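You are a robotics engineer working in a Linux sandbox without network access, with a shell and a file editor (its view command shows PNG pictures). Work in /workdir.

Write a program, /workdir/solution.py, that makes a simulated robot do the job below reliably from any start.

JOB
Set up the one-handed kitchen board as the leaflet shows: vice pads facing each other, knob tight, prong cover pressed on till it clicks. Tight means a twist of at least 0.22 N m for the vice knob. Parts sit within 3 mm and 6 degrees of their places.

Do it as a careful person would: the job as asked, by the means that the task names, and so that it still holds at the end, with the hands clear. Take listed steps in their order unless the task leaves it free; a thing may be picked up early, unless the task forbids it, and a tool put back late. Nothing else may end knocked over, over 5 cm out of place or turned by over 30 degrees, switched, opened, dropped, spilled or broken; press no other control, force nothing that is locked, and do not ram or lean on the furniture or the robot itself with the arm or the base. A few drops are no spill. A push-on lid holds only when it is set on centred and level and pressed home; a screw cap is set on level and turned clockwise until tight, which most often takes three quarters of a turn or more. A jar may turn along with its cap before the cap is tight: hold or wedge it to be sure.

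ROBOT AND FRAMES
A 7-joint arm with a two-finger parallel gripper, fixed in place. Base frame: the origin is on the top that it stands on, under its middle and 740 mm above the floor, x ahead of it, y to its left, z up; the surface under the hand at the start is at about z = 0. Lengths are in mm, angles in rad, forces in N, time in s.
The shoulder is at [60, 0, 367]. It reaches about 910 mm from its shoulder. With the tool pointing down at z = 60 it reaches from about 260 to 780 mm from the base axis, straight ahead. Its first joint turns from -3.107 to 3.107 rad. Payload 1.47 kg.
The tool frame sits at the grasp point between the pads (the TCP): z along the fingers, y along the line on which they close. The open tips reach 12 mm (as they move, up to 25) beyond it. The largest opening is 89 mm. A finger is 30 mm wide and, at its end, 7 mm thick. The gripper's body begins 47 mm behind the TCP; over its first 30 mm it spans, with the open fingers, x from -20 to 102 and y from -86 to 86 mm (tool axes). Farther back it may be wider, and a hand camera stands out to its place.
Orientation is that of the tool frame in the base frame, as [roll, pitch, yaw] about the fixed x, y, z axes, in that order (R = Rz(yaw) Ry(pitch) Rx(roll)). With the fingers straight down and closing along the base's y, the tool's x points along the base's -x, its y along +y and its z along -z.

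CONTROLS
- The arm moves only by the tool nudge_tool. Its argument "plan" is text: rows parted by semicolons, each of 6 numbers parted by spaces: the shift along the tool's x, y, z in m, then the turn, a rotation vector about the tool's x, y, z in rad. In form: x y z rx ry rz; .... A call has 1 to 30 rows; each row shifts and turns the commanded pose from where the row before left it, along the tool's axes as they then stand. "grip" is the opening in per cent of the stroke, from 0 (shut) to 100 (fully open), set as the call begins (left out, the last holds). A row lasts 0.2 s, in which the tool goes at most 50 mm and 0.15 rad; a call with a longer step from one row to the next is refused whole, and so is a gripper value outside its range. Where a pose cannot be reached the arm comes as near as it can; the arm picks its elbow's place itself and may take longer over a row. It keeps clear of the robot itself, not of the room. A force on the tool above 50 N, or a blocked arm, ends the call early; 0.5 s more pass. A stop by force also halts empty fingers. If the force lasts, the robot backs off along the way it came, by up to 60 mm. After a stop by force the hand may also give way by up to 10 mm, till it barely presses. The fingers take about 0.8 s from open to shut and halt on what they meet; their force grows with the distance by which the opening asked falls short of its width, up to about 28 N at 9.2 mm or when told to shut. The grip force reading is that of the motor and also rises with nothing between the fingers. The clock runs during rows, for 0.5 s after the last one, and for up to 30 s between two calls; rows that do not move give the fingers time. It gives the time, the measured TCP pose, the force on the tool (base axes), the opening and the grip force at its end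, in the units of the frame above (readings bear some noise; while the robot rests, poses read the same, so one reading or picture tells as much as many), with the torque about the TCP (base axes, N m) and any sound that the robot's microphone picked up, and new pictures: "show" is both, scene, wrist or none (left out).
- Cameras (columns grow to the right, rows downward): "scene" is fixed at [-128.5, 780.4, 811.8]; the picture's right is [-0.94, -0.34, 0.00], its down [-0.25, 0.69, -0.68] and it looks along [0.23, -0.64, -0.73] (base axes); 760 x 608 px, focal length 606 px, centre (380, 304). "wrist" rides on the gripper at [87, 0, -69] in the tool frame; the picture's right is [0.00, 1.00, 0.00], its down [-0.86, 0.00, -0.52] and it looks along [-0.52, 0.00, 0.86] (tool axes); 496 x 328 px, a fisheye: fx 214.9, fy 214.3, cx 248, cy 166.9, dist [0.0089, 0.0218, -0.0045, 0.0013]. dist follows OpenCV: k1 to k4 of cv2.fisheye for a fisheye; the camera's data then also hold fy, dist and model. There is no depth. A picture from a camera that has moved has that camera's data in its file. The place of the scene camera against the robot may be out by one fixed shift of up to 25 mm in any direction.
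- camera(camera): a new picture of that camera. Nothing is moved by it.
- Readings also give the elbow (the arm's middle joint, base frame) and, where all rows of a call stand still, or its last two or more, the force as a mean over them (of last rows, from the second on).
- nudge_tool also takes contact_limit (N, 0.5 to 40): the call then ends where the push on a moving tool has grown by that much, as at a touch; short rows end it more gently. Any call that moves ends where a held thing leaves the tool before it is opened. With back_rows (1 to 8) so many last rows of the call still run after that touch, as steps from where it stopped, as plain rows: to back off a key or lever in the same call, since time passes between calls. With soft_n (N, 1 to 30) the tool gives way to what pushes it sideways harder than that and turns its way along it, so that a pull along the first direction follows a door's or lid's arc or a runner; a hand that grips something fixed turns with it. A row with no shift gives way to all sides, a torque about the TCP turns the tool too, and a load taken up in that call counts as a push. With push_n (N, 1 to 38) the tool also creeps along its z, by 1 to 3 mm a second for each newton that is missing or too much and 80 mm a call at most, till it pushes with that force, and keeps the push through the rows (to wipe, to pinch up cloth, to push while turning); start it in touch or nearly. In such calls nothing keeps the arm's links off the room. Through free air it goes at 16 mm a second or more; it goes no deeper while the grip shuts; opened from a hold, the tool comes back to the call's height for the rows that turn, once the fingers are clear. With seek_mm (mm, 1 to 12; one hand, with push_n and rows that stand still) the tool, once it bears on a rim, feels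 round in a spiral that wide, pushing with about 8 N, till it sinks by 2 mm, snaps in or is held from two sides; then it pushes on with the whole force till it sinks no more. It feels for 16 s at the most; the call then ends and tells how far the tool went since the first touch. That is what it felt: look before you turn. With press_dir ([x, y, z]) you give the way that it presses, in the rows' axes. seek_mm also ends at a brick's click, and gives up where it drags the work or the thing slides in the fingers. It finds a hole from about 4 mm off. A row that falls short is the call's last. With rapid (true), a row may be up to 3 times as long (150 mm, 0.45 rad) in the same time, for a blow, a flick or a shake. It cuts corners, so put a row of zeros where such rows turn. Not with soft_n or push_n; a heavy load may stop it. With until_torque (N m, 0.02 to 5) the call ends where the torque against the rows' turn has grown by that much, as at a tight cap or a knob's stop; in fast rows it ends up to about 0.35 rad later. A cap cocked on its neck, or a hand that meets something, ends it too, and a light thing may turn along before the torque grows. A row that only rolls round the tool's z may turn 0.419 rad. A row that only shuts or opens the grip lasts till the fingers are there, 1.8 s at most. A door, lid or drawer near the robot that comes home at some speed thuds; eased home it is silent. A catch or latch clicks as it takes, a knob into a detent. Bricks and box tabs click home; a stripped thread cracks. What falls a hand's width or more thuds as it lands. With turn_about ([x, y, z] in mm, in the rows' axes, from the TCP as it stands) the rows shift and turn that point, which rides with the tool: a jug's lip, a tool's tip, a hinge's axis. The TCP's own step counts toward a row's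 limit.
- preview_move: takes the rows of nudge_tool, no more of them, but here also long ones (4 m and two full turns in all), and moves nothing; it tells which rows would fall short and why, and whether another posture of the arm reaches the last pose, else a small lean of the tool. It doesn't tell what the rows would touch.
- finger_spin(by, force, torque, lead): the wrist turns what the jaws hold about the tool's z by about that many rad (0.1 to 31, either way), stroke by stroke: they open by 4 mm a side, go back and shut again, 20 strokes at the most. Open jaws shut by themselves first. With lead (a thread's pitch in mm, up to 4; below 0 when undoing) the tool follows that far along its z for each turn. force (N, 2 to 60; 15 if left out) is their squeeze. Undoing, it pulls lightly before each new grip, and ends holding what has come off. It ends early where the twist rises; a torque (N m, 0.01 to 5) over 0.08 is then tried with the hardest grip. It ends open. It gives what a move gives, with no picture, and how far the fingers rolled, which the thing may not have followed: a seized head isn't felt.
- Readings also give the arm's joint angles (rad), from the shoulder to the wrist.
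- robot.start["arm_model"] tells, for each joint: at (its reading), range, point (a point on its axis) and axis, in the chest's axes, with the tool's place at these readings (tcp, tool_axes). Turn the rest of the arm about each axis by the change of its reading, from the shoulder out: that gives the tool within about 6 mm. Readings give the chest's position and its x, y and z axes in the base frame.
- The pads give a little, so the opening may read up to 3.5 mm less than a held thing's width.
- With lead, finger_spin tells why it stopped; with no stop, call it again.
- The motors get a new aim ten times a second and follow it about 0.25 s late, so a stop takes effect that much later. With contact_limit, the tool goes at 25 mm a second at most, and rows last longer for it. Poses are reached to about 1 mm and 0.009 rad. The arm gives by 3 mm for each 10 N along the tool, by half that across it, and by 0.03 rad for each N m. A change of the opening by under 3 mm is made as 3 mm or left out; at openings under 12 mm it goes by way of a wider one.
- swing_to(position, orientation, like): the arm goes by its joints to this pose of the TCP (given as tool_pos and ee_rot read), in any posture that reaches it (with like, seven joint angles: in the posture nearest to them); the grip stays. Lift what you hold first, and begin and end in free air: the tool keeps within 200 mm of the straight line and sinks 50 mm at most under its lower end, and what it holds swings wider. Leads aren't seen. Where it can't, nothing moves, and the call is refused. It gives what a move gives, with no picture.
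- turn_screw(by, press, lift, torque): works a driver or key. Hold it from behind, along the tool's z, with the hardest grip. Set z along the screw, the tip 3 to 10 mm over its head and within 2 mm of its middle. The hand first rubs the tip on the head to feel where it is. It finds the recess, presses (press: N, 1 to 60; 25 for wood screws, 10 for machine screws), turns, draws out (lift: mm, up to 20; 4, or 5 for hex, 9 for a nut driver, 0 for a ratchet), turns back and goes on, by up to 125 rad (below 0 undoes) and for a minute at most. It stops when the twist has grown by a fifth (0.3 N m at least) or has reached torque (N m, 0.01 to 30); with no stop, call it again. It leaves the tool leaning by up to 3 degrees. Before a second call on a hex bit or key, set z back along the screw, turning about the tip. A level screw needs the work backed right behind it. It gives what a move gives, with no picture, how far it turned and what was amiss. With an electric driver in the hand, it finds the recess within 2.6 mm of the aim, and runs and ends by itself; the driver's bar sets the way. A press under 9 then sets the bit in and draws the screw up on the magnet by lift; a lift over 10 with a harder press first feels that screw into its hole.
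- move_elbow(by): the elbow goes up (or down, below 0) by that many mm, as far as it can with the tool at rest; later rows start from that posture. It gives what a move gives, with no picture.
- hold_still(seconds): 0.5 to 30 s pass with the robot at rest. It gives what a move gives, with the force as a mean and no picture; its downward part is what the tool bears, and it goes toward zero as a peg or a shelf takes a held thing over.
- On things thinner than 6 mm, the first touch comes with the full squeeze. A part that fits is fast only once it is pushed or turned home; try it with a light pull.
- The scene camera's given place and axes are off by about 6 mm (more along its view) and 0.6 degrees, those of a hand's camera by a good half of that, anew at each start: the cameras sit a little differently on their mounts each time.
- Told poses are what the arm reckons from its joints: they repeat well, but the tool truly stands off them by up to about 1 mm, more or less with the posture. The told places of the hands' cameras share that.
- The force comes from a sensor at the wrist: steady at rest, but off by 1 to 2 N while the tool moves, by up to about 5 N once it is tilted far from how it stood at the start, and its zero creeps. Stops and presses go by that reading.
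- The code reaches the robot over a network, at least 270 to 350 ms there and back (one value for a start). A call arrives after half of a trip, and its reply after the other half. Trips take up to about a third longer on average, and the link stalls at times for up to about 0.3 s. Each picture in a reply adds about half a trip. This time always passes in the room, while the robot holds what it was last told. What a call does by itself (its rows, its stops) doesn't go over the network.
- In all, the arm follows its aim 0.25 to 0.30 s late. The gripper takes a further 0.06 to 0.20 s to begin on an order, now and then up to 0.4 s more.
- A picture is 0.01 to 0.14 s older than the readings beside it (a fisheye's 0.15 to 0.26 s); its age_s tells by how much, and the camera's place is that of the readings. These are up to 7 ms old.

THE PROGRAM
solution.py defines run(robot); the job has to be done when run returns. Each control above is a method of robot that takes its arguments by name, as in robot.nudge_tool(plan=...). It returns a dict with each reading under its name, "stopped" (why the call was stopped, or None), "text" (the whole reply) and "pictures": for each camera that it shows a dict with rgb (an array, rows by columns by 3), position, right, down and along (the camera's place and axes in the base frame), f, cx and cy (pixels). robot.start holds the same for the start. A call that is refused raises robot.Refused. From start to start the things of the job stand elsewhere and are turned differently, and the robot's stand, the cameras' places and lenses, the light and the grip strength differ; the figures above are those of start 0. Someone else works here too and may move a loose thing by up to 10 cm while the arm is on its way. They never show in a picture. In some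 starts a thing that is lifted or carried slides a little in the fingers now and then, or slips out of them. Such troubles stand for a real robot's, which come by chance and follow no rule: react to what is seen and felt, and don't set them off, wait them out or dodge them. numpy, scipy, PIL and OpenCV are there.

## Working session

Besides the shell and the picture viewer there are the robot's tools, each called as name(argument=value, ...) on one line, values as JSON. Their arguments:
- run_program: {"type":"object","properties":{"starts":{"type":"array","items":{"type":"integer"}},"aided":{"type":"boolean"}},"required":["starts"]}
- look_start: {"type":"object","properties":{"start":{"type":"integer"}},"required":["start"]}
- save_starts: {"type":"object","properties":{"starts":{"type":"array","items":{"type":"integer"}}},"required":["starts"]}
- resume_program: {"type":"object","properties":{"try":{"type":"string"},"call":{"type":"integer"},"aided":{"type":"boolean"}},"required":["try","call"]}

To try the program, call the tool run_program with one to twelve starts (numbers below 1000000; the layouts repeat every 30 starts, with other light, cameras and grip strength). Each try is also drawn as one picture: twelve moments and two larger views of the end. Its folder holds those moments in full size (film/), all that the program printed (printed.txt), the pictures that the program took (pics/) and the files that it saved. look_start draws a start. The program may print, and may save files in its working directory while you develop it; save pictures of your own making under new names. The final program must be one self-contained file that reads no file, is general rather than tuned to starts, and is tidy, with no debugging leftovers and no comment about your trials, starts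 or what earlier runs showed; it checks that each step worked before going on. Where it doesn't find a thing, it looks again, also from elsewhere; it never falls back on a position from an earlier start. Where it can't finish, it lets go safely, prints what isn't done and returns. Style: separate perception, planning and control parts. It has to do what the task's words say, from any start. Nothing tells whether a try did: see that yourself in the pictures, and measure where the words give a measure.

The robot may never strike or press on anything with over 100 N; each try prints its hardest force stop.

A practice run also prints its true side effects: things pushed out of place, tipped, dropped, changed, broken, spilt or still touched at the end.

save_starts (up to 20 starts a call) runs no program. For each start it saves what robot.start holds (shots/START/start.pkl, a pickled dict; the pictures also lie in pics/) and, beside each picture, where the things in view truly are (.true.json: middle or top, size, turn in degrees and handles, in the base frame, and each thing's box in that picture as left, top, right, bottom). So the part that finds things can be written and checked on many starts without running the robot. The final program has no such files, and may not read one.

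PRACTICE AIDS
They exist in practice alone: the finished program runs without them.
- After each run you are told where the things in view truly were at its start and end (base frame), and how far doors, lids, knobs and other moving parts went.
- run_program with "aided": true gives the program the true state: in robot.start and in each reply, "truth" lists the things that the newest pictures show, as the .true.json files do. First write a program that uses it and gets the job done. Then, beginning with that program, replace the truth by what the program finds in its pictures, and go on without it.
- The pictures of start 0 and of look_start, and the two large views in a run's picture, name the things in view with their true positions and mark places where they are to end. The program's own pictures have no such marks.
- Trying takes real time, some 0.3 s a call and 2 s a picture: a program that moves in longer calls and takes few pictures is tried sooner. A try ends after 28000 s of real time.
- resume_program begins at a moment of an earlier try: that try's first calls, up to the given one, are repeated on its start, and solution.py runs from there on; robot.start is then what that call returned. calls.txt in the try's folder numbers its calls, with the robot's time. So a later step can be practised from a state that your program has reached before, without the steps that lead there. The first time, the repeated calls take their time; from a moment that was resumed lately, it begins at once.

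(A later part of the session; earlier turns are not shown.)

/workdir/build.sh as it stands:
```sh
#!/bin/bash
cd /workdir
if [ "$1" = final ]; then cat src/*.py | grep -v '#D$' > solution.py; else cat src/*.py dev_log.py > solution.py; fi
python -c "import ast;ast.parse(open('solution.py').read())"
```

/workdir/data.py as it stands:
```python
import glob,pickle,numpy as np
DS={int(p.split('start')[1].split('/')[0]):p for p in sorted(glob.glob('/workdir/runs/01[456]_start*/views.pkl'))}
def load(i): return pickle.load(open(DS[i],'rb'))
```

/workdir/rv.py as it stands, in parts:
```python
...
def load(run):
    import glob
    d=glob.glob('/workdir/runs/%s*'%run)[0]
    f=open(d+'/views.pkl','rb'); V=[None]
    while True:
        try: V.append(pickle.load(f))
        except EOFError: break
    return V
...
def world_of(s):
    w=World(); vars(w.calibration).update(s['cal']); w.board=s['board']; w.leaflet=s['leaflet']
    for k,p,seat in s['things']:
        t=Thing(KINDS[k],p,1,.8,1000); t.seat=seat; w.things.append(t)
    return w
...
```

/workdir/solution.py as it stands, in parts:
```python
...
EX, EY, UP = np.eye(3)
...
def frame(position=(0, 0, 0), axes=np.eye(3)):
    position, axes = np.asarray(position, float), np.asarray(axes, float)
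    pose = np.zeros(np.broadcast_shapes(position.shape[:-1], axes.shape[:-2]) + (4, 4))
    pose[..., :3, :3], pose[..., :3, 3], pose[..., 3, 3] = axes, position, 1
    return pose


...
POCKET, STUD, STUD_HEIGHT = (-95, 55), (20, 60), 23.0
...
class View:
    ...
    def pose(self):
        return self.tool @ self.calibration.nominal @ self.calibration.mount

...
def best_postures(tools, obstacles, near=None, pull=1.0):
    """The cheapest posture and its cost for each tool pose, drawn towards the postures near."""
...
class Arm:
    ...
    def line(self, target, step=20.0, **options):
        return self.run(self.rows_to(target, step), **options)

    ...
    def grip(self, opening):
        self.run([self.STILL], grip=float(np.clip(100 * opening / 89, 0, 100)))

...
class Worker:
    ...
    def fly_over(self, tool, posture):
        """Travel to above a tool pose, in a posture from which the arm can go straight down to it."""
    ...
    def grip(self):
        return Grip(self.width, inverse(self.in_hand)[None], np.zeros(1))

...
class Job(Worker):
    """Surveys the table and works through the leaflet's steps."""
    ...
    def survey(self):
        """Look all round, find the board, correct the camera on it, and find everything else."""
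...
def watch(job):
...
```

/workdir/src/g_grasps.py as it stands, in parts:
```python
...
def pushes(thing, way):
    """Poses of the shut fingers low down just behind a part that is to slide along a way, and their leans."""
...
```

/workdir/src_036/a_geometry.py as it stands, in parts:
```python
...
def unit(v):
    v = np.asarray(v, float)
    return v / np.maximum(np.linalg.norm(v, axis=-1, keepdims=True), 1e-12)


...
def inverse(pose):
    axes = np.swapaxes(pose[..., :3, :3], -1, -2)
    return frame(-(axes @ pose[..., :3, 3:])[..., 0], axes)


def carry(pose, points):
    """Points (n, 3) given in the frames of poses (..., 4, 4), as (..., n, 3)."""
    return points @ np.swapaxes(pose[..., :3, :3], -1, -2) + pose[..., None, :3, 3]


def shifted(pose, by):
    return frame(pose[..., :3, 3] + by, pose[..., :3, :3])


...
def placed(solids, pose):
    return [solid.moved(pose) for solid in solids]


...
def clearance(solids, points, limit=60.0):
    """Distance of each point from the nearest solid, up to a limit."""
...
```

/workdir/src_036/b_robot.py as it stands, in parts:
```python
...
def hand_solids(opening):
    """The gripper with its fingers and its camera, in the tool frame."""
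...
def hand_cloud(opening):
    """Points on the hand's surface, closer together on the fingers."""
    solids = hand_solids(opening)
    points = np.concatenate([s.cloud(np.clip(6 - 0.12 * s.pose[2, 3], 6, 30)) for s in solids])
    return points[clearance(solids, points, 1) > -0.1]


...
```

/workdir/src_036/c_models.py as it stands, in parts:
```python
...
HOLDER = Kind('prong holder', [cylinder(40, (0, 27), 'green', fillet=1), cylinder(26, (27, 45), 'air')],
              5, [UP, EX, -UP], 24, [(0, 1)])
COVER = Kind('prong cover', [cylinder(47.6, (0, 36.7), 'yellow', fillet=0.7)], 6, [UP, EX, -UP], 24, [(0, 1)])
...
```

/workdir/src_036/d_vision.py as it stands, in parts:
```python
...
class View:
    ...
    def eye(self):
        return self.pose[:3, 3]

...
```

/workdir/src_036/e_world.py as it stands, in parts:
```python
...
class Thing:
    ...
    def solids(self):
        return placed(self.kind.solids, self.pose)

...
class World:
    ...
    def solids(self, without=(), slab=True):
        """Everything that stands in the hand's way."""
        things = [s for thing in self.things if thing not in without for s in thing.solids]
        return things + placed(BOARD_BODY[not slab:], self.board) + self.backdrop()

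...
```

View /workdir/o.png

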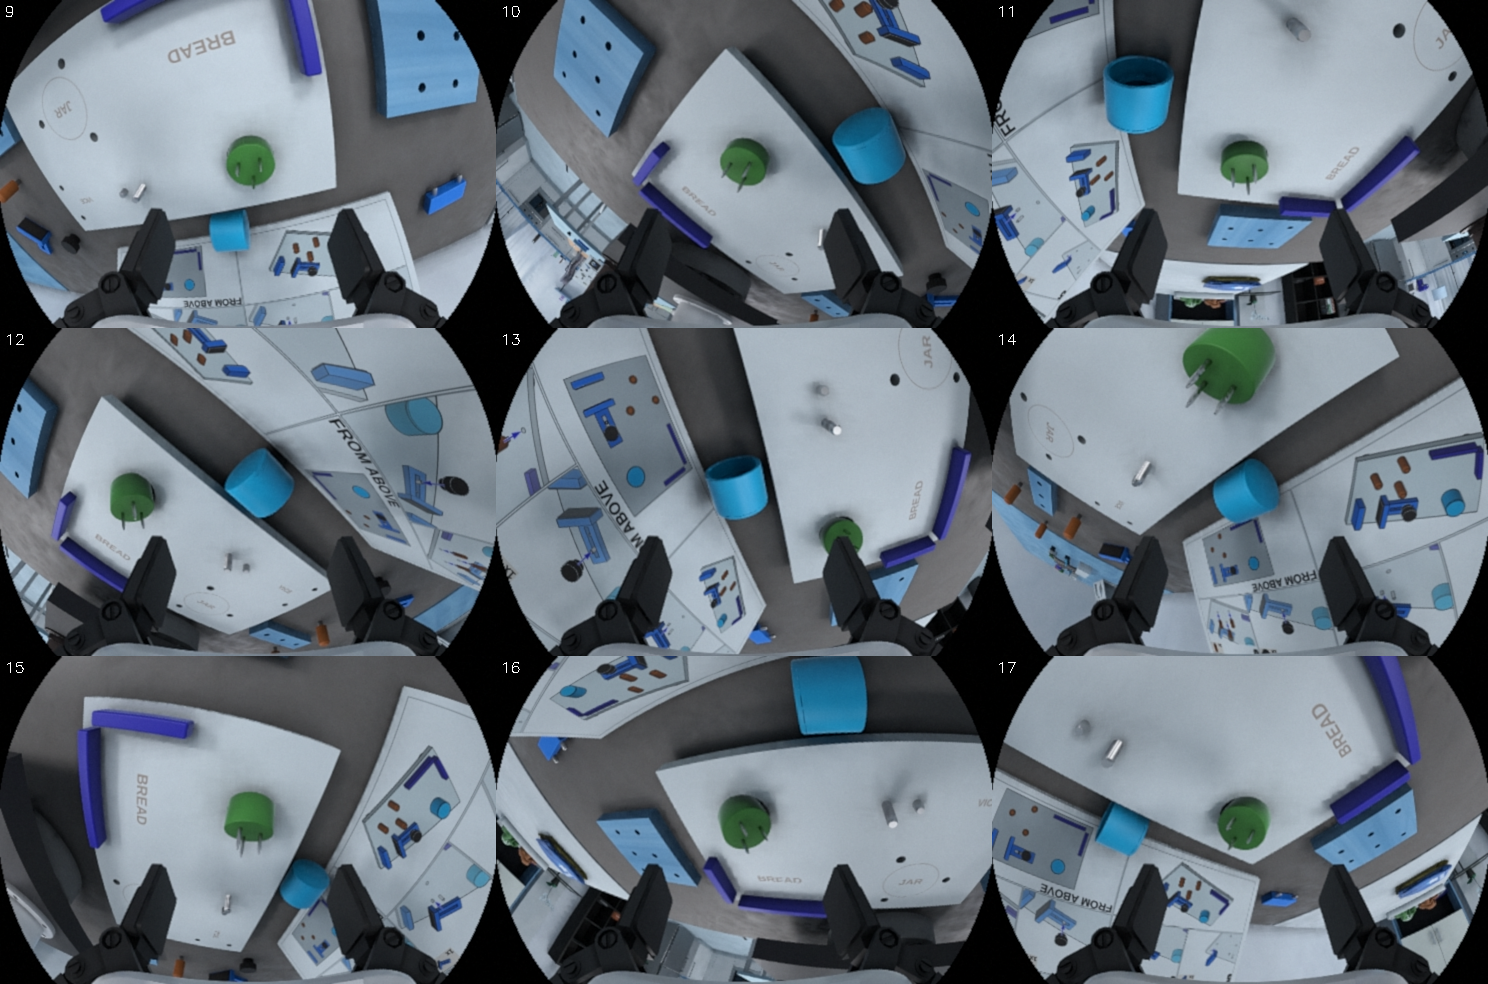

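```bash
cd /workdir; cat > q.py <<'E'
from rv import *
V=load('039_start56')
w=world_of(V[11]); 
th=[t for t in w.things if t.kind is COVER][0]
H=[t for t in w.things if t.kind is HOLDER][0]
hand=hand_cloud(0)
way=unit(np.array([-13.011,-31.412,0]))
tools,leans=pushes(th,way)
for T0 in tools:
  if np.linalg.norm(T0[:3,2]-[0.595,-0.247,-0.765])<0.02:
    print(T0.round(2))
    for s in np.linspace(0,1,3):
      T=shifted(T0,s*np.array([-13.011,-31.412,0]))
      c=clearance(H.solids,carry(T,hand),60); print(s,c.min(),hand[c.argmin()], clearance(placed(hand_solids(0),T),carry(H.pose,HOLDER.cloud),60).min(), clearance(w.solids([th]),carry(T,hand),60).min())
    print(carry(inverse(T0@np.eye(4)),carry(H.pose,np.array([[0,0,45.],[0,0,27]]))))
print(len(tools))
E
OMP_NUM_THREADS=1 python q.py; sed -n 1,173p src/f_motion.py
```

```text
[[ -0.38  -0.71   0.6  437.82]
 [ -0.92   0.29  -0.25 182.8 ]
 [  0.    -0.64  -0.76  28.39]
 [  0.     0.     0.     1.  ]]
0.0 -3.10201458495046 [ 20.     53.    -52.375] -5.536049825178111 -3.10201458495046
0.5 -8.63530753773215 [ 13.333  53.    -73.875] -14.2312590229403 -8.63530753773215
1.0 -8.575251530131187 [  0.     53.    -73.875] -16.651189915493898 -8.575251530131187
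[[ 32.361  44.75  -79.204]
 [ 32.656  56.386 -65.474]]
[[  0.71  -0.38   0.6  435.53]
 [ -0.29  -0.92  -0.25 177.25]
 [  0.64  -0.    -0.76  33.22]
 [  0.     0.     0.     1.  ]]
0.0 9.742459701811619 [-38.  30. -80.] 9.625676763781712 6.170874054425838
0.5 9.791596464864192 [-38.  10. -80.] 9.625676763781717 6.477018955621614
1.0 9.840733227916765 [-38. -10. -80.] 9.62567676378172 3.0961839487140295
[[-47.863  26.361 -75.508]
 [-59.499  26.656 -61.778]]
[[  0.38   0.71   0.6  437.82]
 [  0.92  -0.29  -0.25 182.8 ]
 [  0.     0.64  -0.76  28.39]
 [  0.     0.     0.     1.  ]]
0.0 -3.10201458495046 [-20.    -53.    -52.375] -5.536049825178118 -3.10201458495046
0.5 -8.635307537732142 [-13.333 -53.    -73.875] -14.231259022940293 -8.635307537732142
1.0 -8.575251530131187 [  0.    -53.    -73.875] -16.6511899154939 -8.575251530131187
[[-32.361 -44.75  -79.204]
 [-32.656 -56.386 -65.474]]
[[ -0.71   0.38   0.6  435.53]
 [  0.29   0.92  -0.25 177.25]
 [ -0.64   0.    -0.76  33.22]
 [  0.     0.     0.     1.  ]]
0.0 2.8416150298773095 [ 73.775 -14.    -74.267] 2.8434825171460107 -11.582271147516789
0.5 0.2254307859775242 [ 73.775 -14.    -74.267] -0.6061561268257805 -11.59384210849903
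1.0 0.2909464646281279 [ 73.775   7.    -74.267] -0.6061561268257734 -11.605413069481273
[[ 47.863 -26.361 -75.508]
 [ 59.499 -26.656 -61.778]]
68
# =============================================================================
# Planning: postures and paths
# =============================================================================

# The hand travels above the layer in which things may stand, and goes into it only straight down.
LAYER = box((-2000, 2000), (-2000, 2000), (-200, 60))
HOVER = 84.0
UNKNOWN_ROOM = box((-2000, 2000), (-2000, 2000), (-200, 275))
FOREARM_BALLS = np.array([(0, 0, 0, 90), (-60, 0, 50, 75), (-77, 0, 130, 60), (-77, 0, 210, 55), (-77, 0, 280, 60)])
ELBOW_TO_POLE = 125.0
WRIST_BALLS = np.array([(0, 0, 0, 62), (-76, 0, 0, 52), (-76, 0, 60, 50)])


def arm_clearance(q, obstacles):
    """Least distance of the arm's links from the obstacles and from its own stand."""
    elbow, wrist, _ = link_frames(q)
    centres = np.concatenate([carry(elbow, FOREARM_BALLS[:, :3]), carry(wrist, WRIST_BALLS[:, :3])], -2)
    radii = np.r_[FOREARM_BALLS[:, 3], WRIST_BALLS[:, 3]]
    gaps = clearance(obstacles + STAND + [TABLE], centres, 140) - radii
    return np.minimum(gaps.min(-1), POLE.distance(centres[..., 0, :]) - ELBOW_TO_POLE)


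def posture_cost(q, obstacles):
    """Low for an upright arm that is far from its joint limits; infinite for one that cannot be used."""
    cost = np.full(q.shape[:-1], np.inf)
    slack = np.minimum(q - JOINT_LOW, JOINT_HIGH - q)
    usable = (slack.min(-1) > 0.04) & (q[..., 3] > 0.5) & (q[..., 1] < 1.6) & (q[..., 5] > -1.35) & (q[..., 5] < 2.3)
    if usable.any():
        q, slack = q[usable], slack[usable]
        elbow, wrist, _ = link_frames(q)
        gap = arm_clearance(q, obstacles)
        value = (4 * elbow[:, 2, 1] ** 2 + 0.3 * q[:, 2] ** 2 + 0.12 * np.abs(q[:, 4]) ** 3
                 + 12 * (np.maximum(0.35 - slack, 0) ** 2).sum(-1) + 6 * np.maximum(0.85 - q[:, 3], 0) ** 2
                 + (np.maximum(25 - gap, 0) / 25) ** 2)
        cost[usable] = np.where((gap > 0) & (elbow[:, 2, 3] > np.minimum(wrist[:, 2, 3], 450)), value, np.inf)
    return cost


def best_postures(tools, obstacles, near=None, pull=1.0):
    """The cheapest posture and its cost for each tool pose, drawn towards the postures near."""
    last = np.tile(np.linspace(-2.95, 2.95, 40), (len(tools), 1))
    rows = np.arange(len(tools))
    for width in (0.15, 0.03, None):
        q = solve_arm(tools, last)
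        cost = posture_cost(q, obstacles)
        if near is not None:
            cost = cost + pull * np.nan_to_num(((q - np.asarray(near)[..., None, :]) ** 2).sum(-1))
        pick = cost.argmin(1)
        if width is None:
            return q[rows, pick], cost[rows, pick]
        last = last[rows, pick % last.shape[1], None] + np.linspace(-width, width, 7)


def between(a, b, step):
    """Postures from a (left out) to b, no joint moving by more than its step."""
    n = max(1, int(np.ceil((np.abs(b - a) / step).max())))
    return a + np.outer(np.arange(1, n + 1) / n, b - a)


def plan_path(start, goal, cloud, obstacles, margin=22.0):
    """Postures that lead the hand (cloud, in the tool frame) clear of everything, or None."""
    solids = obstacles + STAND + [TABLE]

    def gaps(q):
        tools = tool_pose(q)
        hand = clearance(solids, carry(tools, cloud), margin + 1).min(-1)
        return np.minimum(hand, arm_clearance(q, obstacles) + 10), tools[:, :3, 3]

    end_gaps, ends = gaps(np.array([start, goal]))

    def clear(q):
        gap, places = gaps(q)
        away = np.linalg.norm(places[:, None] - ends, axis=-1)
        return (gap >= np.minimum(margin, (end_gaps - 3 + 0.15 * away).min(-1))).all()

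    rng = np.random.default_rng(0)
    n = 500
    vias = start + np.stack([rng.uniform(0, 0.4, n), rng.uniform(0.6, 1, n)], 1)[..., None] * (goal - start)
    bend = rng.normal(size=(n, 1, 2)) * 0.7 + rng.normal(size=(n, 2, 2)) * 0.5
    bend *= rng.uniform(0.05, 0.8, (n, 1, 1))
    bend[0] = 0
    vias[..., 1] += bend[..., 0]
    vias[..., 3] += bend[..., 1]
    vias[..., 5] -= bend.sum(-1) * np.cos(vias[..., 4])
    routes = np.concatenate([np.tile(start, (n, 1, 1)), vias, np.tile(goal, (n, 1, 1))], 1)
    routes = routes[((vias > JOINT_LOW + 0.03) & (vias < JOINT_HIGH - 0.03)).all((1, 2)) | (np.arange(n) == 0)]
    lengths = np.linalg.norm(np.diff(routes, axis=1)[..., :6], axis=-1).sum(1)
    for route in routes[np.argsort(lengths)]:
        legs = list(zip(route, route[1:]))
        if clear(route[1:3]) and all(clear(between(a, b, 0.05)) for a, b in legs):
            return [goal] if np.ptp(lengths) and np.array_equal(route, routes[0]) else list(route[1:])
    return None


def hover_pose(tool, cloud, obstacles):
    """The pose straight above a tool pose from which the hand can travel."""
    least = max(0.0, HOVER - carry(tool, cloud)[:, 2].min())
    poses = shifted(tool, np.outer(least + np.arange(9) * 10, UP))
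    gaps = clearance(obstacles + STAND, carry(poses, cloud), 14).min(-1)
    return poses[np.argmax(gaps - 0.3 * np.arange(9))]


def roll_range(q, cloud, obstacles):
    """How far the last joint can turn back and forward from a posture with the hand clear."""
    ends = []
    for sign in (-1, 1):
        rolls = sign * np.arange(0, 5.5, 0.1)
        gaps = clearance(obstacles + STAND, carry(tool_pose(q + np.outer(rolls, np.eye(7)[6])), cloud), 12).min(-1)
        free = (gaps >= min(10, gaps[0] - 1)) & (sign * (q[6] + rolls) < 2.6)
        ends.append(rolls[max(np.argmin(np.r_[free, False]) - 1, 0)])
    return ends


def route_over(start, goal, cloud, obstacles):
    """A path by way of a posture high above the table, or None."""
    for share, height in itertools.product((0.5, 0.1, 0.9), (330, 420)):
        middle = start + share * (goal - start)
        bearing = np.arctan2(*(tool_pose(middle)[:2, 3] - SHOULDER[:2])[::-1])
        place = about(UP, bearing) @ (380, 0, height) + SHOULDER * EX
        tools = frame(place, about(UP, spread(PI, PI / 4)) @ POINTING_DOWN)
        q, cost = best_postures(tools, obstacles, middle, 0.1)
        first = plan_path(start, q[cost.argmin()], cloud, obstacles, 12) if np.isfinite(cost.min()) else None
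        second = plan_path(q[cost.argmin()], goal, cloud, obstacles, 12) if first else None
        if second:
            return first + second
    return None


def survey_postures(radius, height, from_left):
    """Postures on an arc round the robot, the camera looking down and inwards by turns."""
    bearings = np.radians(np.linspace(95, -125, 11))[::1 if from_left else -1]
    axes = about(UP, bearings) @ about(EY, -np.resize([0.55, 0.1], len(bearings))) @ POINTING_DOWN
    eyes = about(UP, bearings) @ (radius, 0, height) + SHOULDER * EX
    q, cost = best_postures(frame(eyes - axes @ CAMERA_IN_TOOL, axes), [UNKNOWN_ROOM])
    return q[np.isfinite(cost)]


def calibration_postures(board, cloud, obstacles):
    """Postures over the board at two heights, with the camera all round the tool's axis."""
    outward = board[:2, 3] - SHOULDER[:2]
    place = SHOULDER[:2] + unit(outward) * max(np.linalg.norm(outward), 250)
    rolls = np.arctan2(*outward[::-1]) + np.array([-2.4, -0.8, 0.8, 2.4, 2.4, 0.8, -0.8, -2.4])
    tools = frame([(*place, z) for z in np.repeat([200, 150], 4)], about(UP, rolls) @ POINTING_DOWN)
    q, cost = best_postures(tools, obstacles)
    return q[np.isfinite(cost) & (clearance(obstacles + STAND, carry(tools, cloud)).min(-1) > 20)]


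def viewpoints(target, distance, count, start, cloud, obstacles, occluders, taken=()):
    """Postures from which the camera sees a point, from sides that differ from each other and from those taken."""
    leans = np.concatenate([[np.zeros(3)]] + [lean * about(UP, spread(PI, PI / 4))[:, 0] for lean in (0.35, 0.7)])
    axes = (rot(leans)[:, None] @ about(UP, spread(PI, PI / 6)) @ POINTING_DOWN).reshape(-1, 3, 3)
    ranges = np.repeat([distance, 1.3 * distance], len(axes))
    axes = np.concatenate([axes, axes])
    sights = axes @ about(EY, -0.5)[:, 2]
    eyes = target - ranges[:, None] * sights
    tools = frame(eyes - axes @ CAMERA_IN_TOOL, axes)
    q, cost = best_postures(tools, obstacles)
    lines = target + 20 * about(UP, spread(PI, PI / 2))[:, 0] - eyes[:, None]
    hidden = first_hit(occluders + STAND, eyes[:, None], unit(lines))[0] < np.linalg.norm(lines, axis=-1) - 25
    cost += 6 * hidden.mean(1) + 3 * (ranges / distance - 1) + 3 * (1 + axes[:, 2, 2])
    usable = np.isfinite(cost)
    gaps = clearance(obstacles + STAND + [LAYER], carry(tools[usable], cloud), 30).min(-1)
    cost[usable] += np.where(gaps > 20, (30 - gaps) / 20, np.inf)
    chosen, taken = [], list(taken)
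    for _ in range(count if np.isfinite(cost).any() else 0):
        alike = sum(4 * np.exp(-((sights - sight) ** 2).sum(1) / 0.3) for sight in taken)
        pick = np.argmin(cost + alike + 0.03 * np.nan_to_num((q - start) ** 2).sum(1))
        chosen.append(q[pick])
        taken.append(sights[pick])
        start = q[pick]
    return chosen
```

```bash
cd /workdir; cat dv.py | head -60; ls runs/039_start56/pics | head; python -c "
from PIL import Image
import glob
for f in sorted(glob.glob('runs/039_start56/film/*')): print(f, Image.open(f).size)"
```

```text
import glob,time,sys
def log(*a,level=0): print(*a)
for f in sorted(glob.glob('/workdir/src/*.py')): exec(compile(open(f).read(),f,'exec'))
from data import *
from util import L
np.set_printoptions(suppress=True,precision=3,linewidth=200)
def mkview(r,cal): return View(r['pictures']['wrist'],frame(r['tool_pos'],Rotation.from_euler('xyz',r['ee_rot']).as_matrix()),min(r['grip_width'],88.7),cal)
def tboard(T):
    B=[t for t in T if 'board' in t['name']][0]; return frame((*B['centre'][:2],28),about(UP,np.radians(B['yaw'])))
def draw(view,items,s=3,crop=None,occ=(),reach=2,wire=()):
    im=np.clip(view.rgb[...,::-1]*255,0,255).astype(np.uint8); im=cv2.resize(im,None,fx=s,fy=s,interpolation=cv2.INTER_CUBIC)
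    for solids in items:
        e=Edges(solids,view,occ,reach)
        for p,w,m in zip(view.project(e.points),e.weights,e.misses):
            cv2.circle(im,tuple(((p+.5)*s-.5).round().astype(int).tolist()),1,(0,255,0) if w>.3 and abs(m)<.6 else (255,0,255) if w>.3 else (255,255,0),-1)
    for so in wire:
        for p in view.project(so.edges(2/view.scale(so.pose[:3,3]),view.eye)[0]): cv2.circle(im,tuple(((p+.5)*s-.5).round().astype(int).tolist()),0,(0,255,255),-1)
    if crop is not None:
        c=((view.project(np.array(crop[0],float))+.5)*s).astype(int); h=crop[1]
        im=cv2.copyMakeBorder(im,h,h,h,h,0); c=np.clip(c,0,[496*s,328*s]); im=im[c[1]:c[1]+2*h,c[0]:c[0]+2*h]
    return im
def sheet(ims,n,name='v/a.png'):
    ims=list(ims)+[ims[0]*0]*(-len(ims)%n); cv2.imwrite(name,np.vstack([np.hstack(ims[k:k+n]) for k in range(0,len(ims),n)]))
1007_wrist.json
1007_wrist.png
1018_wrist.json
1018_wrist.png
1024_wrist.json
1024_wrist.png
1103_wrist.json
1103_wrist.png
1105_wrist.json
1105_wrist.png
runs/039_start56/film/00_0s.png (640, 400)
runs/039_start56/film/01_56s.png (640, 400)
runs/039_start56/film/02_128s.png (640, 400)
runs/039_start56/film/03_234s.png (640, 400)
runs/039_start56/film/04_361s.png (640, 400)
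runs/039_start56/film/05_566s.png (640, 400)
runs/039_start56/film/06_821s.png (640, 400)
runs/039_start56/film/07_1016s.png (640, 400)
runs/039_start56/film/08_1251s.png (640, 400)
runs/039_start56/film/09_1622s.png (640, 400)
runs/039_start56/film/10_2001s.png (640, 400)
runs/039_start56/film/11_2403s.png (640, 400)
```

```bash
cd /workdir; python -c "
from PIL import Image
import json
im=Image.open('start0/pics/000_scene.png'); print(im.size); print(open('start0/pics/000_scene.json').read()[:600])
im.resize((1520,1216),Image.LANCZOS).save('o.png')"
```

```text
(760, 608)
{"position": [-128.5, 780.4, 811.8], "right": [-0.9398, -0.3416, 0.0], "down": [-0.249, 0.6851, -0.6846], "along": [0.2339, -0.6434, -0.7289], "f": 606.3, "cx": 380.0, "cy": 304.0, "age_s": 0.073}
```

View /workdir/o.png

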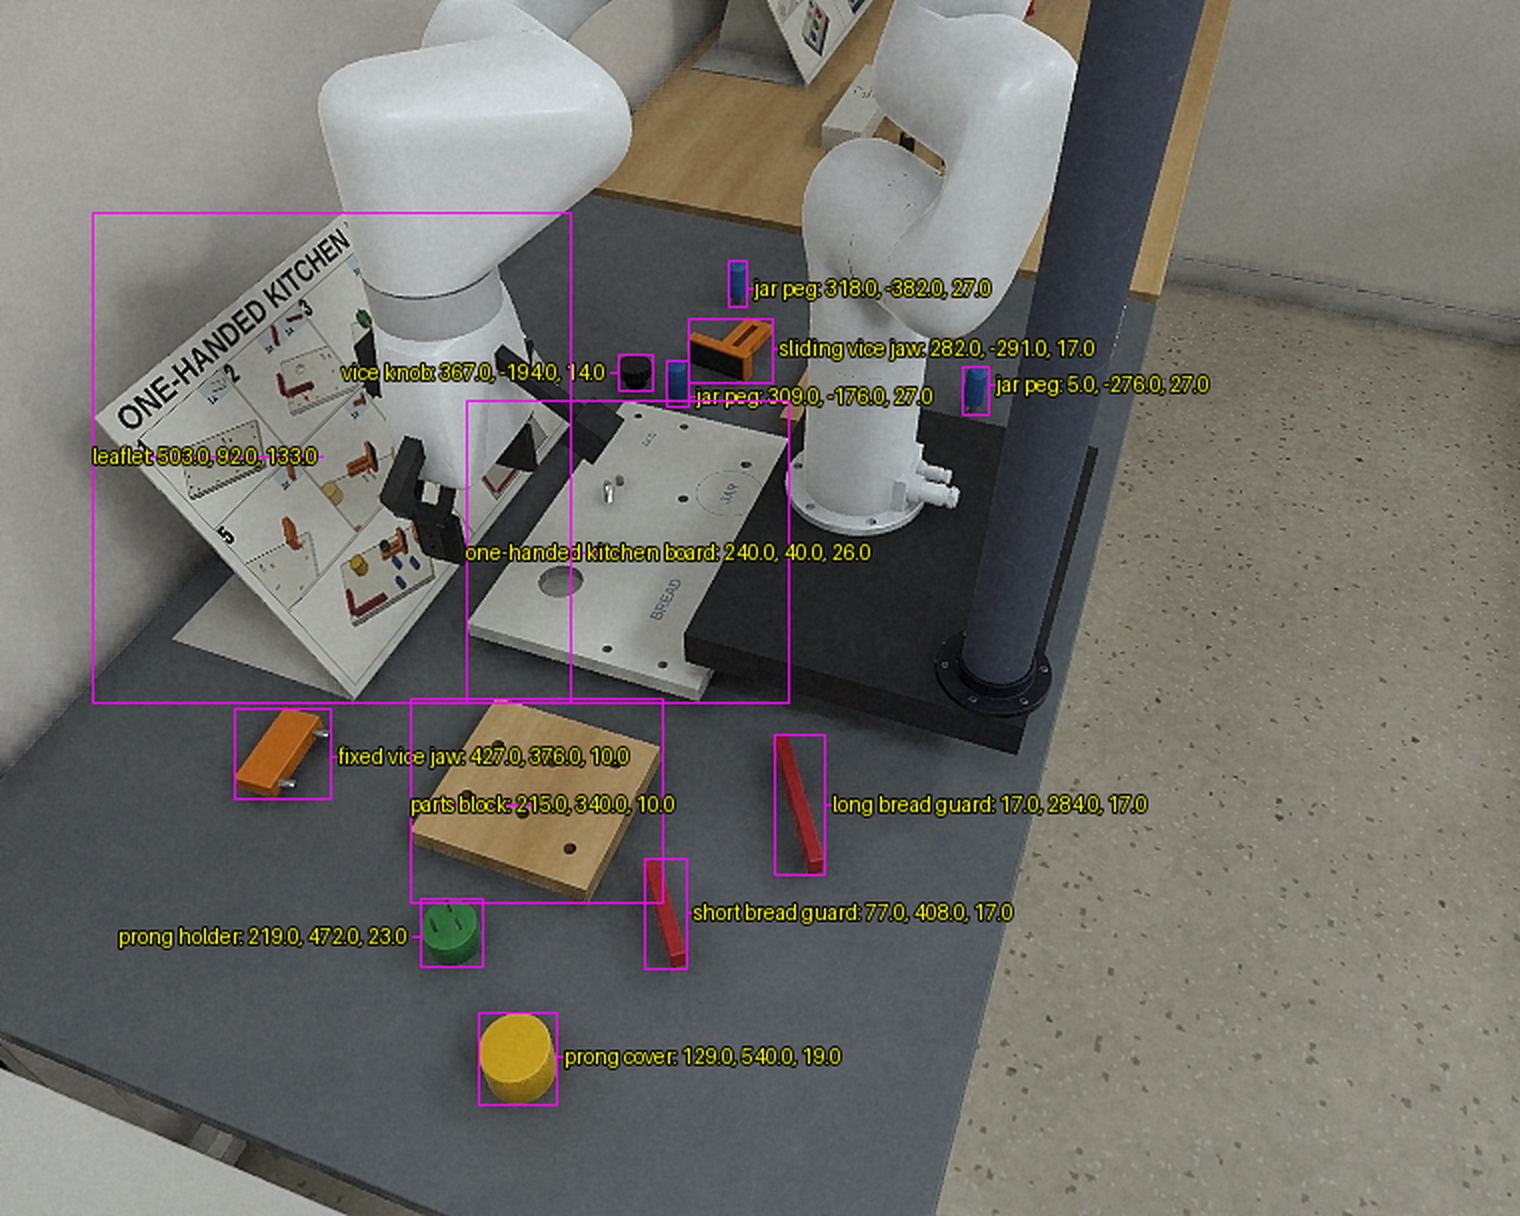

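```bash
cd /workdir; ./build.sh; cat >> solution.py <<'E'

def run(robot):
    job = Job(robot); watch(job)
    job.survey()
    arm, w = job.arm, job.world
    top = carry(w.board, np.array([(*STUD, STUD_HEIGHT)]))[0]
    arm.grip(0)
    first = True
    for y in (0, 26, 45):
      for z in (-45, -55, -65, -75, -85, -95, -105):
        best = None
        for sign in (1, -1):
            way = sign * w.board[:3, 0]
            tilt = 1.17
            zt = np.sin(tilt) * way - np.cos(tilt) * UP
            xt = np.cos(tilt) * way + np.sin(tilt) * UP
            axes = np.stack([xt, np.cross(zt, xt), zt], 1)
            x0 = -20 - (-z - 45) * 0.7
            tool = frame(top - axes @ (x0, y, z) + 28 * UP, axes)
            q, cost = best_postures(tool[None], job.obstacles)
            if best is None or cost[0] < best[0]: best = (cost[0], tool, q[0])
        _, tool, q = best
        if first: job.fly_over(tool, q); first = False
        arm.line(shifted(tool, (arm.pose[2, 3] - tool[2, 3]) * UP), 10)
        arm.line(tool, 3, contact_limit=4)
        arm.line(shifted(tool, -45 * UP), 1.0, contact_limit=3)
        low = carry(arm.pose, hand_cloud(0))[:, 2].min()
        print(y, z, 'stud in tool', carry(inverse(arm.pose), top[None])[0].round(1), 'lowest', round(low, 1), 'model gap', round(float(clearance(placed(hand_solids(0), arm.pose), top[None])[0]), 1))
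        arm.line(shifted(tool, 10 * UP), 10)
E
```

```text
(no output)
```

run_program(starts=[56], aided=true)

```text
start 56: the program ran to its end; ended at 487 s after 164 calls; force stops 0; side effects: none; picture: runs/040_start56/film.png
truly, at the start (base frame, mm): long bread guard middle [67.0, 312.0, 17.0], turned -135.0 degrees; short bread guard middle [205.0, 543.0, 17.0], turned 43.0 degrees; prong holder middle [402.0, 361.0, 23.0], turned 23.0 degrees; fixed vice jaw middle [483.0, 454.0, 10.0], turned 99.0 degrees; sliding vice jaw middle [429.0, -308.0, 17.0], turned 141.0 degrees; jar peg middle [296.0, -218.0, 27.0], turned 73.0 degrees; jar peg middle [202.0, -422.0, 27.0], turned 87.0 degrees; prong cover middle [334.0, 599.0, 19.0], turned 69.0 degrees; vice knob middle [439.0, -177.0, 14.0], turned -58.0 degrees; leaflet middle [555.0, 137.0, 133.0], turned -88.0 degrees; one-handed kitchen board middle [290.0, 90.0, 26.0], turned -90.0 degrees; parts block middle [265.0, 390.0, 10.0], turned -90.0 degrees
truly, at the end (base frame, mm): long bread guard middle [67.0, 312.0, 17.0], turned -135.0 degrees; short bread guard middle [205.0, 543.0, 17.0], turned 43.0 degrees; prong holder middle [402.0, 361.0, 23.0], turned 23.0 degrees; fixed vice jaw middle [483.0, 454.0, 10.0], turned 99.0 degrees; sliding vice jaw middle [429.0, -308.0, 17.0], turned 141.0 degrees; jar peg middle [296.0, -218.0, 27.0], turned 73.0 degrees; jar peg middle [139.0, -264.0, 27.0], turned -48.0 degrees; jar peg middle [202.0, -422.0, 27.0], turned 87.0 degrees; prong cover middle [334.0, 599.0, 19.0], turned 69.0 degrees; vice knob middle [439.0, -177.0, 14.0], turned -58.0 degrees; one-handed kitchen board middle [290.0, 90.0, 26.0], turned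 -90.0 degrees; parts block middle [215.0, -195.0, 10.0], turned -90.0 degrees; leaflet middle [604.0, 111.0, 133.0], turned -90.0 degrees
0 -45 stud in tool [-19.6  -0.8 -45.2] lowest 27.7 model gap 1.8
0 -55 stud in tool [-24.5  -0.2 -56.3] lowest 27.9 model gap 4.5
0 -65 stud in tool [-29.1  -0.4 -67.8] lowest 27.7 model gap 9.1
0 -75 stud in tool [-33.5  -0.1 -78.5] lowest 27.6 model gap 1.5
0 -85 stud in tool [-68.8 -32.5 -60.6] lowest 67.7 model gap 36.4
0 -95 stud in tool [-67.7 -28.9 -67.3] lowest 64.4 model gap 32.3
0 -105 stud in tool [ -55.7  -14.7 -102.8] lowest 38.9 model gap 2.2
26 -45 stud in tool [-21.  -15.9  17.2] lowest 53.0 model gap 10.3
26 -55 stud in tool [-24.5  25.9 -56.2] lowest 28.2 model gap 4.5
26 -65 stud in tool [-29.1  26.  -67.2] lowest 28.0 model gap 9.1
26 -75 stud in tool [-33.9  26.  -78.1] lowest 28.0 model gap 1.9
26 -85 stud in tool [-38.7  26.2 -88.8] lowest 28.2 model gap 0.7
26 -95 stud in tool [-51.3 -18.4   1.9] lowest 75.4 model gap 36.9
26 -105 stud in tool [-51.3 -18.4   1.9] lowest 75.4 model gap 36.9
45 -45 stud in tool [-20.3  44.9 -45.7] lowest 28.3 model gap 1.4
45 -55 stud in tool [-24.9  45.2 -56.5] lowest 28.0 model gap 4.9
45 -65 stud in tool [-29.2  44.8 -67.8] lowest 28.1 model gap 9.2
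45 -75 stud in tool [-33.6  44.7 -78.2] lowest 27.9 model gap 1.8
45 -85 stud in tool [-38.6  44.1 -89.9] lowest 28.2 model gap 0.6
45 -95 stud in tool [ -43.4   45.2 -100.2] lowest 28.1 model gap 5.4
45 -105 stud in tool [ -48.5   45.5 -112.1] lowest 28.1 model gap 10.5
```

```bash
cd /workdir; ./build.sh; cat >> solution.py <<'E'

def run(robot):
    job = Job(robot); watch(job)
    job.survey()
    arm, w = job.arm, job.world
    top = carry(w.board, np.array([(*STUD, STUD_HEIGHT)]))[0]
    arm.grip(0)
    first, signs = True, (1, -1)
    for y in (0, 16, 26, 36):
      for z in (-75, -81, -87, -93, -100, -110, -130):
        best = None
        for sign in signs:
            way = sign * w.board[:3, 0]
            tilt = 1.17
            zt = np.sin(tilt) * way - np.cos(tilt) * UP
            xt = np.cos(tilt) * way + np.sin(tilt) * UP
            axes = np.stack([xt, np.cross(zt, xt), zt], 1)
            x0 = -20 - (-z - 45) * 0.7
            tool = frame(top - axes @ (x0, y, z) + 40 * UP, axes)
            q, cost = best_postures(tool[None], job.obstacles)
            if best is None or cost[0] < best[0]: best = (cost[0], tool, q[0], sign)
        _, tool, q, sign = best
        signs = (sign,)
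        if first: job.fly_over(tool, q); first = False
        arm.line(shifted(tool, (arm.pose[2, 3] - tool[2, 3]) * UP), 10, contact_limit=6)
        arm.line(tool, 3, contact_limit=4)
        arm.line(shifted(tool, -55 * UP), 1.0, contact_limit=3)
        low = carry(arm.pose, hand_cloud(0))[:, 2].min()
        print(y, z, 'stud in tool', carry(inverse(arm.pose), top[None])[0].round(1), 'lowest', round(low, 1), 'model gap', round(float(clearance(placed(hand_solids(0), arm.pose), top[None])[0]), 1))
        arm.line(shifted(tool, 10 * UP), 10)
E
```

```text
(no output)
```

run_program(starts=[56], aided=true)

```text
start 56: the program ran to its end; ended at 604 s after 194 calls; force stops 0; side effects: none; picture: runs/041_start56/film.png
truly, at the start (base frame, mm): long bread guard middle [67.0, 312.0, 17.0], turned -135.0 degrees; short bread guard middle [205.0, 543.0, 17.0], turned 43.0 degrees; prong holder middle [402.0, 361.0, 23.0], turned 23.0 degrees; fixed vice jaw middle [483.0, 454.0, 10.0], turned 99.0 degrees; sliding vice jaw middle [429.0, -308.0, 17.0], turned 141.0 degrees; jar peg middle [296.0, -218.0, 27.0], turned 73.0 degrees; jar peg middle [202.0, -422.0, 27.0], turned 87.0 degrees; prong cover middle [334.0, 599.0, 19.0], turned 69.0 degrees; vice knob middle [439.0, -177.0, 14.0], turned -58.0 degrees; leaflet middle [555.0, 137.0, 133.0], turned -88.0 degrees; one-handed kitchen board middle [290.0, 90.0, 26.0], turned -90.0 degrees; parts block middle [265.0, 390.0, 10.0], turned -90.0 degrees
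truly, at the end (base frame, mm): long bread guard middle [67.0, 312.0, 17.0], turned -135.0 degrees; short bread guard middle [205.0, 543.0, 17.0], turned 43.0 degrees; prong holder middle [402.0, 361.0, 23.0], turned 23.0 degrees; fixed vice jaw middle [483.0, 454.0, 10.0], turned 99.0 degrees; sliding vice jaw middle [429.0, -308.0, 17.0], turned 141.0 degrees; jar peg middle [296.0, -218.0, 27.0], turned 73.0 degrees; jar peg middle [139.0, -264.0, 27.0], turned -48.0 degrees; jar peg middle [202.0, -422.0, 27.0], turned 87.0 degrees; prong cover middle [334.0, 599.0, 19.0], turned 69.0 degrees; vice knob middle [439.0, -177.0, 14.0], turned -58.0 degrees; one-handed kitchen board middle [290.0, 90.0, 26.0], turned -90.0 degrees; parts block middle [215.0, -195.0, 10.0], turned -90.0 degrees; leaflet middle [555.0, 137.0, 133.0], turned -88.0 degrees
0 -75 stud in tool [-34.    1.2 -78.5] lowest 28.0 model gap 1.5
0 -81 stud in tool [-49.7   0.  -78.5] lowest 42.0 model gap 11.8
0 -87 stud in tool [-56.2   0.6 -84.8] lowest 46.4 model gap 18.2
0 -93 stud in tool [-56.3   0.1 -92.9] lowest 43.4 model gap 12.1
0 -100 stud in tool [ -56.3   -0.4 -102.3] lowest 39.4 model gap 2.7
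0 -110 stud in tool [ -56.4   -0.  -115.5] lowest 34.4 model gap -8.6
0 -130 stud in tool [ -66.3    0.4 -136.7] lowest 34.8 model gap 1.3
16 -75 stud in tool [-35.3  15.7 -78.5] lowest 29.8 model gap 1.5
16 -81 stud in tool [-49.2  16.  -78.6] lowest 41.3 model gap 11.3
16 -87 stud in tool [-56.1  16.2 -84.5] lowest 46.2 model gap 18.1
16 -93 stud in tool [-56.4  16.6 -92.5] lowest 43.1 model gap 12.5
16 -100 stud in tool [ -56.3   17.1 -101.8] lowest 39.4 model gap 3.2
16 -110 stud in tool [ -56.1   15.8 -115.3] lowest 35.0 model gap -8.9
16 -130 stud in tool [ -66.1   15.4 -136.3] lowest 35.2 model gap 1.1
26 -75 stud in tool [-34.   26.1 -79.1] lowest 27.9 model gap 0.9
26 -81 stud in tool [-36.9  25.8 -85. ] lowest 28.0 model gap -1.1
26 -87 stud in tool [-39.5  27.2 -91.6] lowest 27.8 model gap 1.5
26 -93 stud in tool [-42.5  26.2 -98.5] lowest 27.9 model gap 4.5
26 -100 stud in tool [ -45.4   25.9 -106.7] lowest 28.0 model gap -1.7
26 -110 stud in tool [ -53.7   25.7 -115.6] lowest 31.1 model gap -4.3
26 -130 stud in tool [ -66.7   25.5 -136.7] lowest 34.6 model gap 1.7
36 -75 stud in tool [-34.1  36.8 -79.8] lowest 27.8 model gap 0.2
36 -81 stud in tool [-36.4  36.6 -85.7] lowest 27.6 model gap -1.6
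36 -87 stud in tool [-39.5  35.8 -91.6] lowest 27.9 model gap 1.5
36 -93 stud in tool [-42.2  36.7 -98.7] lowest 27.8 model gap 4.2
36 -100 stud in tool [ -45.6   35.8 -106.2] lowest 27.7 model gap 5.8
36 -110 stud in tool [ -52.7   36.8 -115.3] lowest 31.4 model gap 6.8
36 -130 stud in tool [ -66.5   35.9 -135.9] lowest 35.3 model gap 6.1
```

```bash
cd /workdir; python - <<'E'
s=open('solution.py').read()
s=s.replace("""    for y in (0, 16, 26, 36):
      for z in (-75, -81, -87, -93, -100, -110, -130):""","""    for y in (-60, -52, -44, -36, -26, -21, -16, 21, 44, 52, 60):
      for z in ((-90, -130) if abs(y) < 30 else (-130,)):""")
open('solution.py','w').write(s)
E
```

```text
(no output)
```

run_program(starts=[56], aided=true)

```text
start 56: the program ran to its end; ended at 406 s after 130 calls; force stops 0; side effects: none; picture: runs/042_start56/film.png
truly, at the start (base frame, mm): long bread guard middle [67.0, 312.0, 17.0], turned -135.0 degrees; short bread guard middle [205.0, 543.0, 17.0], turned 43.0 degrees; prong holder middle [402.0, 361.0, 23.0], turned 23.0 degrees; fixed vice jaw middle [483.0, 454.0, 10.0], turned 99.0 degrees; sliding vice jaw middle [429.0, -308.0, 17.0], turned 141.0 degrees; jar peg middle [296.0, -218.0, 27.0], turned 73.0 degrees; jar peg middle [202.0, -422.0, 27.0], turned 87.0 degrees; prong cover middle [334.0, 599.0, 19.0], turned 69.0 degrees; vice knob middle [439.0, -177.0, 14.0], turned -58.0 degrees; leaflet middle [555.0, 137.0, 133.0], turned -88.0 degrees; one-handed kitchen board middle [290.0, 90.0, 26.0], turned -90.0 degrees; parts block middle [265.0, 390.0, 10.0], turned -90.0 degrees
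truly, at the end (base frame, mm): long bread guard middle [67.0, 312.0, 17.0], turned -135.0 degrees; short bread guard middle [205.0, 543.0, 17.0], turned 43.0 degrees; prong holder middle [402.0, 361.0, 23.0], turned 23.0 degrees; fixed vice jaw middle [483.0, 454.0, 10.0], turned 99.0 degrees; sliding vice jaw middle [429.0, -308.0, 17.0], turned 141.0 degrees; jar peg middle [296.0, -218.0, 27.0], turned 73.0 degrees; jar peg middle [202.0, -422.0, 27.0], turned 87.0 degrees; prong cover middle [334.0, 599.0, 19.0], turned 69.0 degrees; one-handed kitchen board middle [290.0, 90.0, 26.0], turned -90.0 degrees; parts block middle [265.0, 390.0, 10.0], turned -90.0 degrees; leaflet middle [555.0, 137.0, 133.0], turned -88.0 degrees; parts block middle [215.0, -195.0, 10.0], turned -90.0 degrees
-60 -130 stud in tool [ -66.7  -60.2 -136.5] lowest 36.3 model gap 28.7
-52 -130 stud in tool [ -66.   -51.9 -136.2] lowest 35.0 model gap 22.0
-44 -130 stud in tool [ -65.9  -44.9 -135.9] lowest 35.1 model gap 14.9
-36 -130 stud in tool [ -66.9  -36.4 -136.3] lowest 35.6 model gap 6.7
-26 -90 stud in tool [-41.  -27.3 -95.1] lowest 28.0 model gap 3.0
-26 -130 stud in tool [ -66.2  -26.3 -136.1] lowest 35.5 model gap 1.2
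-21 -90 stud in tool [-40.7 -21.1 -95.7] lowest 27.8 model gap 2.7
-21 -130 stud in tool [ -66.   -20.9 -136.4] lowest 35.3 model gap 1.0
-16 -90 stud in tool [-56.2 -16.  -88.9] lowest 44.3 model gap 16.1
-16 -130 stud in tool [ -66.1  -16.6 -136.2] lowest 35.5 model gap 1.1
21 -90 stud in tool [-55.2  20.4 -90. ] lowest 43.4 model gap 15.0
21 -130 stud in tool [ -65.7   22.6 -136.9] lowest 34.2 model gap 0.7
44 -130 stud in tool [ -66.9   43.7 -136.3] lowest 35.8 model gap 13.8
52 -130 stud in tool [ -66.1   52.9 -136.4] lowest 34.7 model gap 22.9
60 -130 stud in tool [ -66.7   59.5 -137.1] lowest 35.7 model gap 28.7
```

```bash
cd /workdir; python -c "
from PIL import Image
import glob
fs=sorted(glob.glob('runs/042_start56/film/*')); print(fs)
ims=[Image.open(f) for f in fs[-4:]]
W=Image.new('RGB',(1280,800))
for k,i in enumerate(ims): W.paste(i,(k%2*640,k//2*400))
W.save('o.png'); print(Image.open('runs/042_start56/film.png').size)"
```

```text
['runs/042_start56/film/00_0s.png', 'runs/042_start56/film/01_19s.png', 'runs/042_start56/film/02_37s.png', 'runs/042_start56/film/03_67s.png', 'runs/042_start56/film/04_83s.png', 'runs/042_start56/film/05_129s.png', 'runs/042_start56/film/06_156s.png', 'runs/042_start56/film/07_184s.png', 'runs/042_start56/film/08_224s.png', 'runs/042_start56/film/09_292s.png', 'runs/042_start56/film/10_349s.png', 'runs/042_start56/film/11_406s.png']
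(1280, 1000)
```

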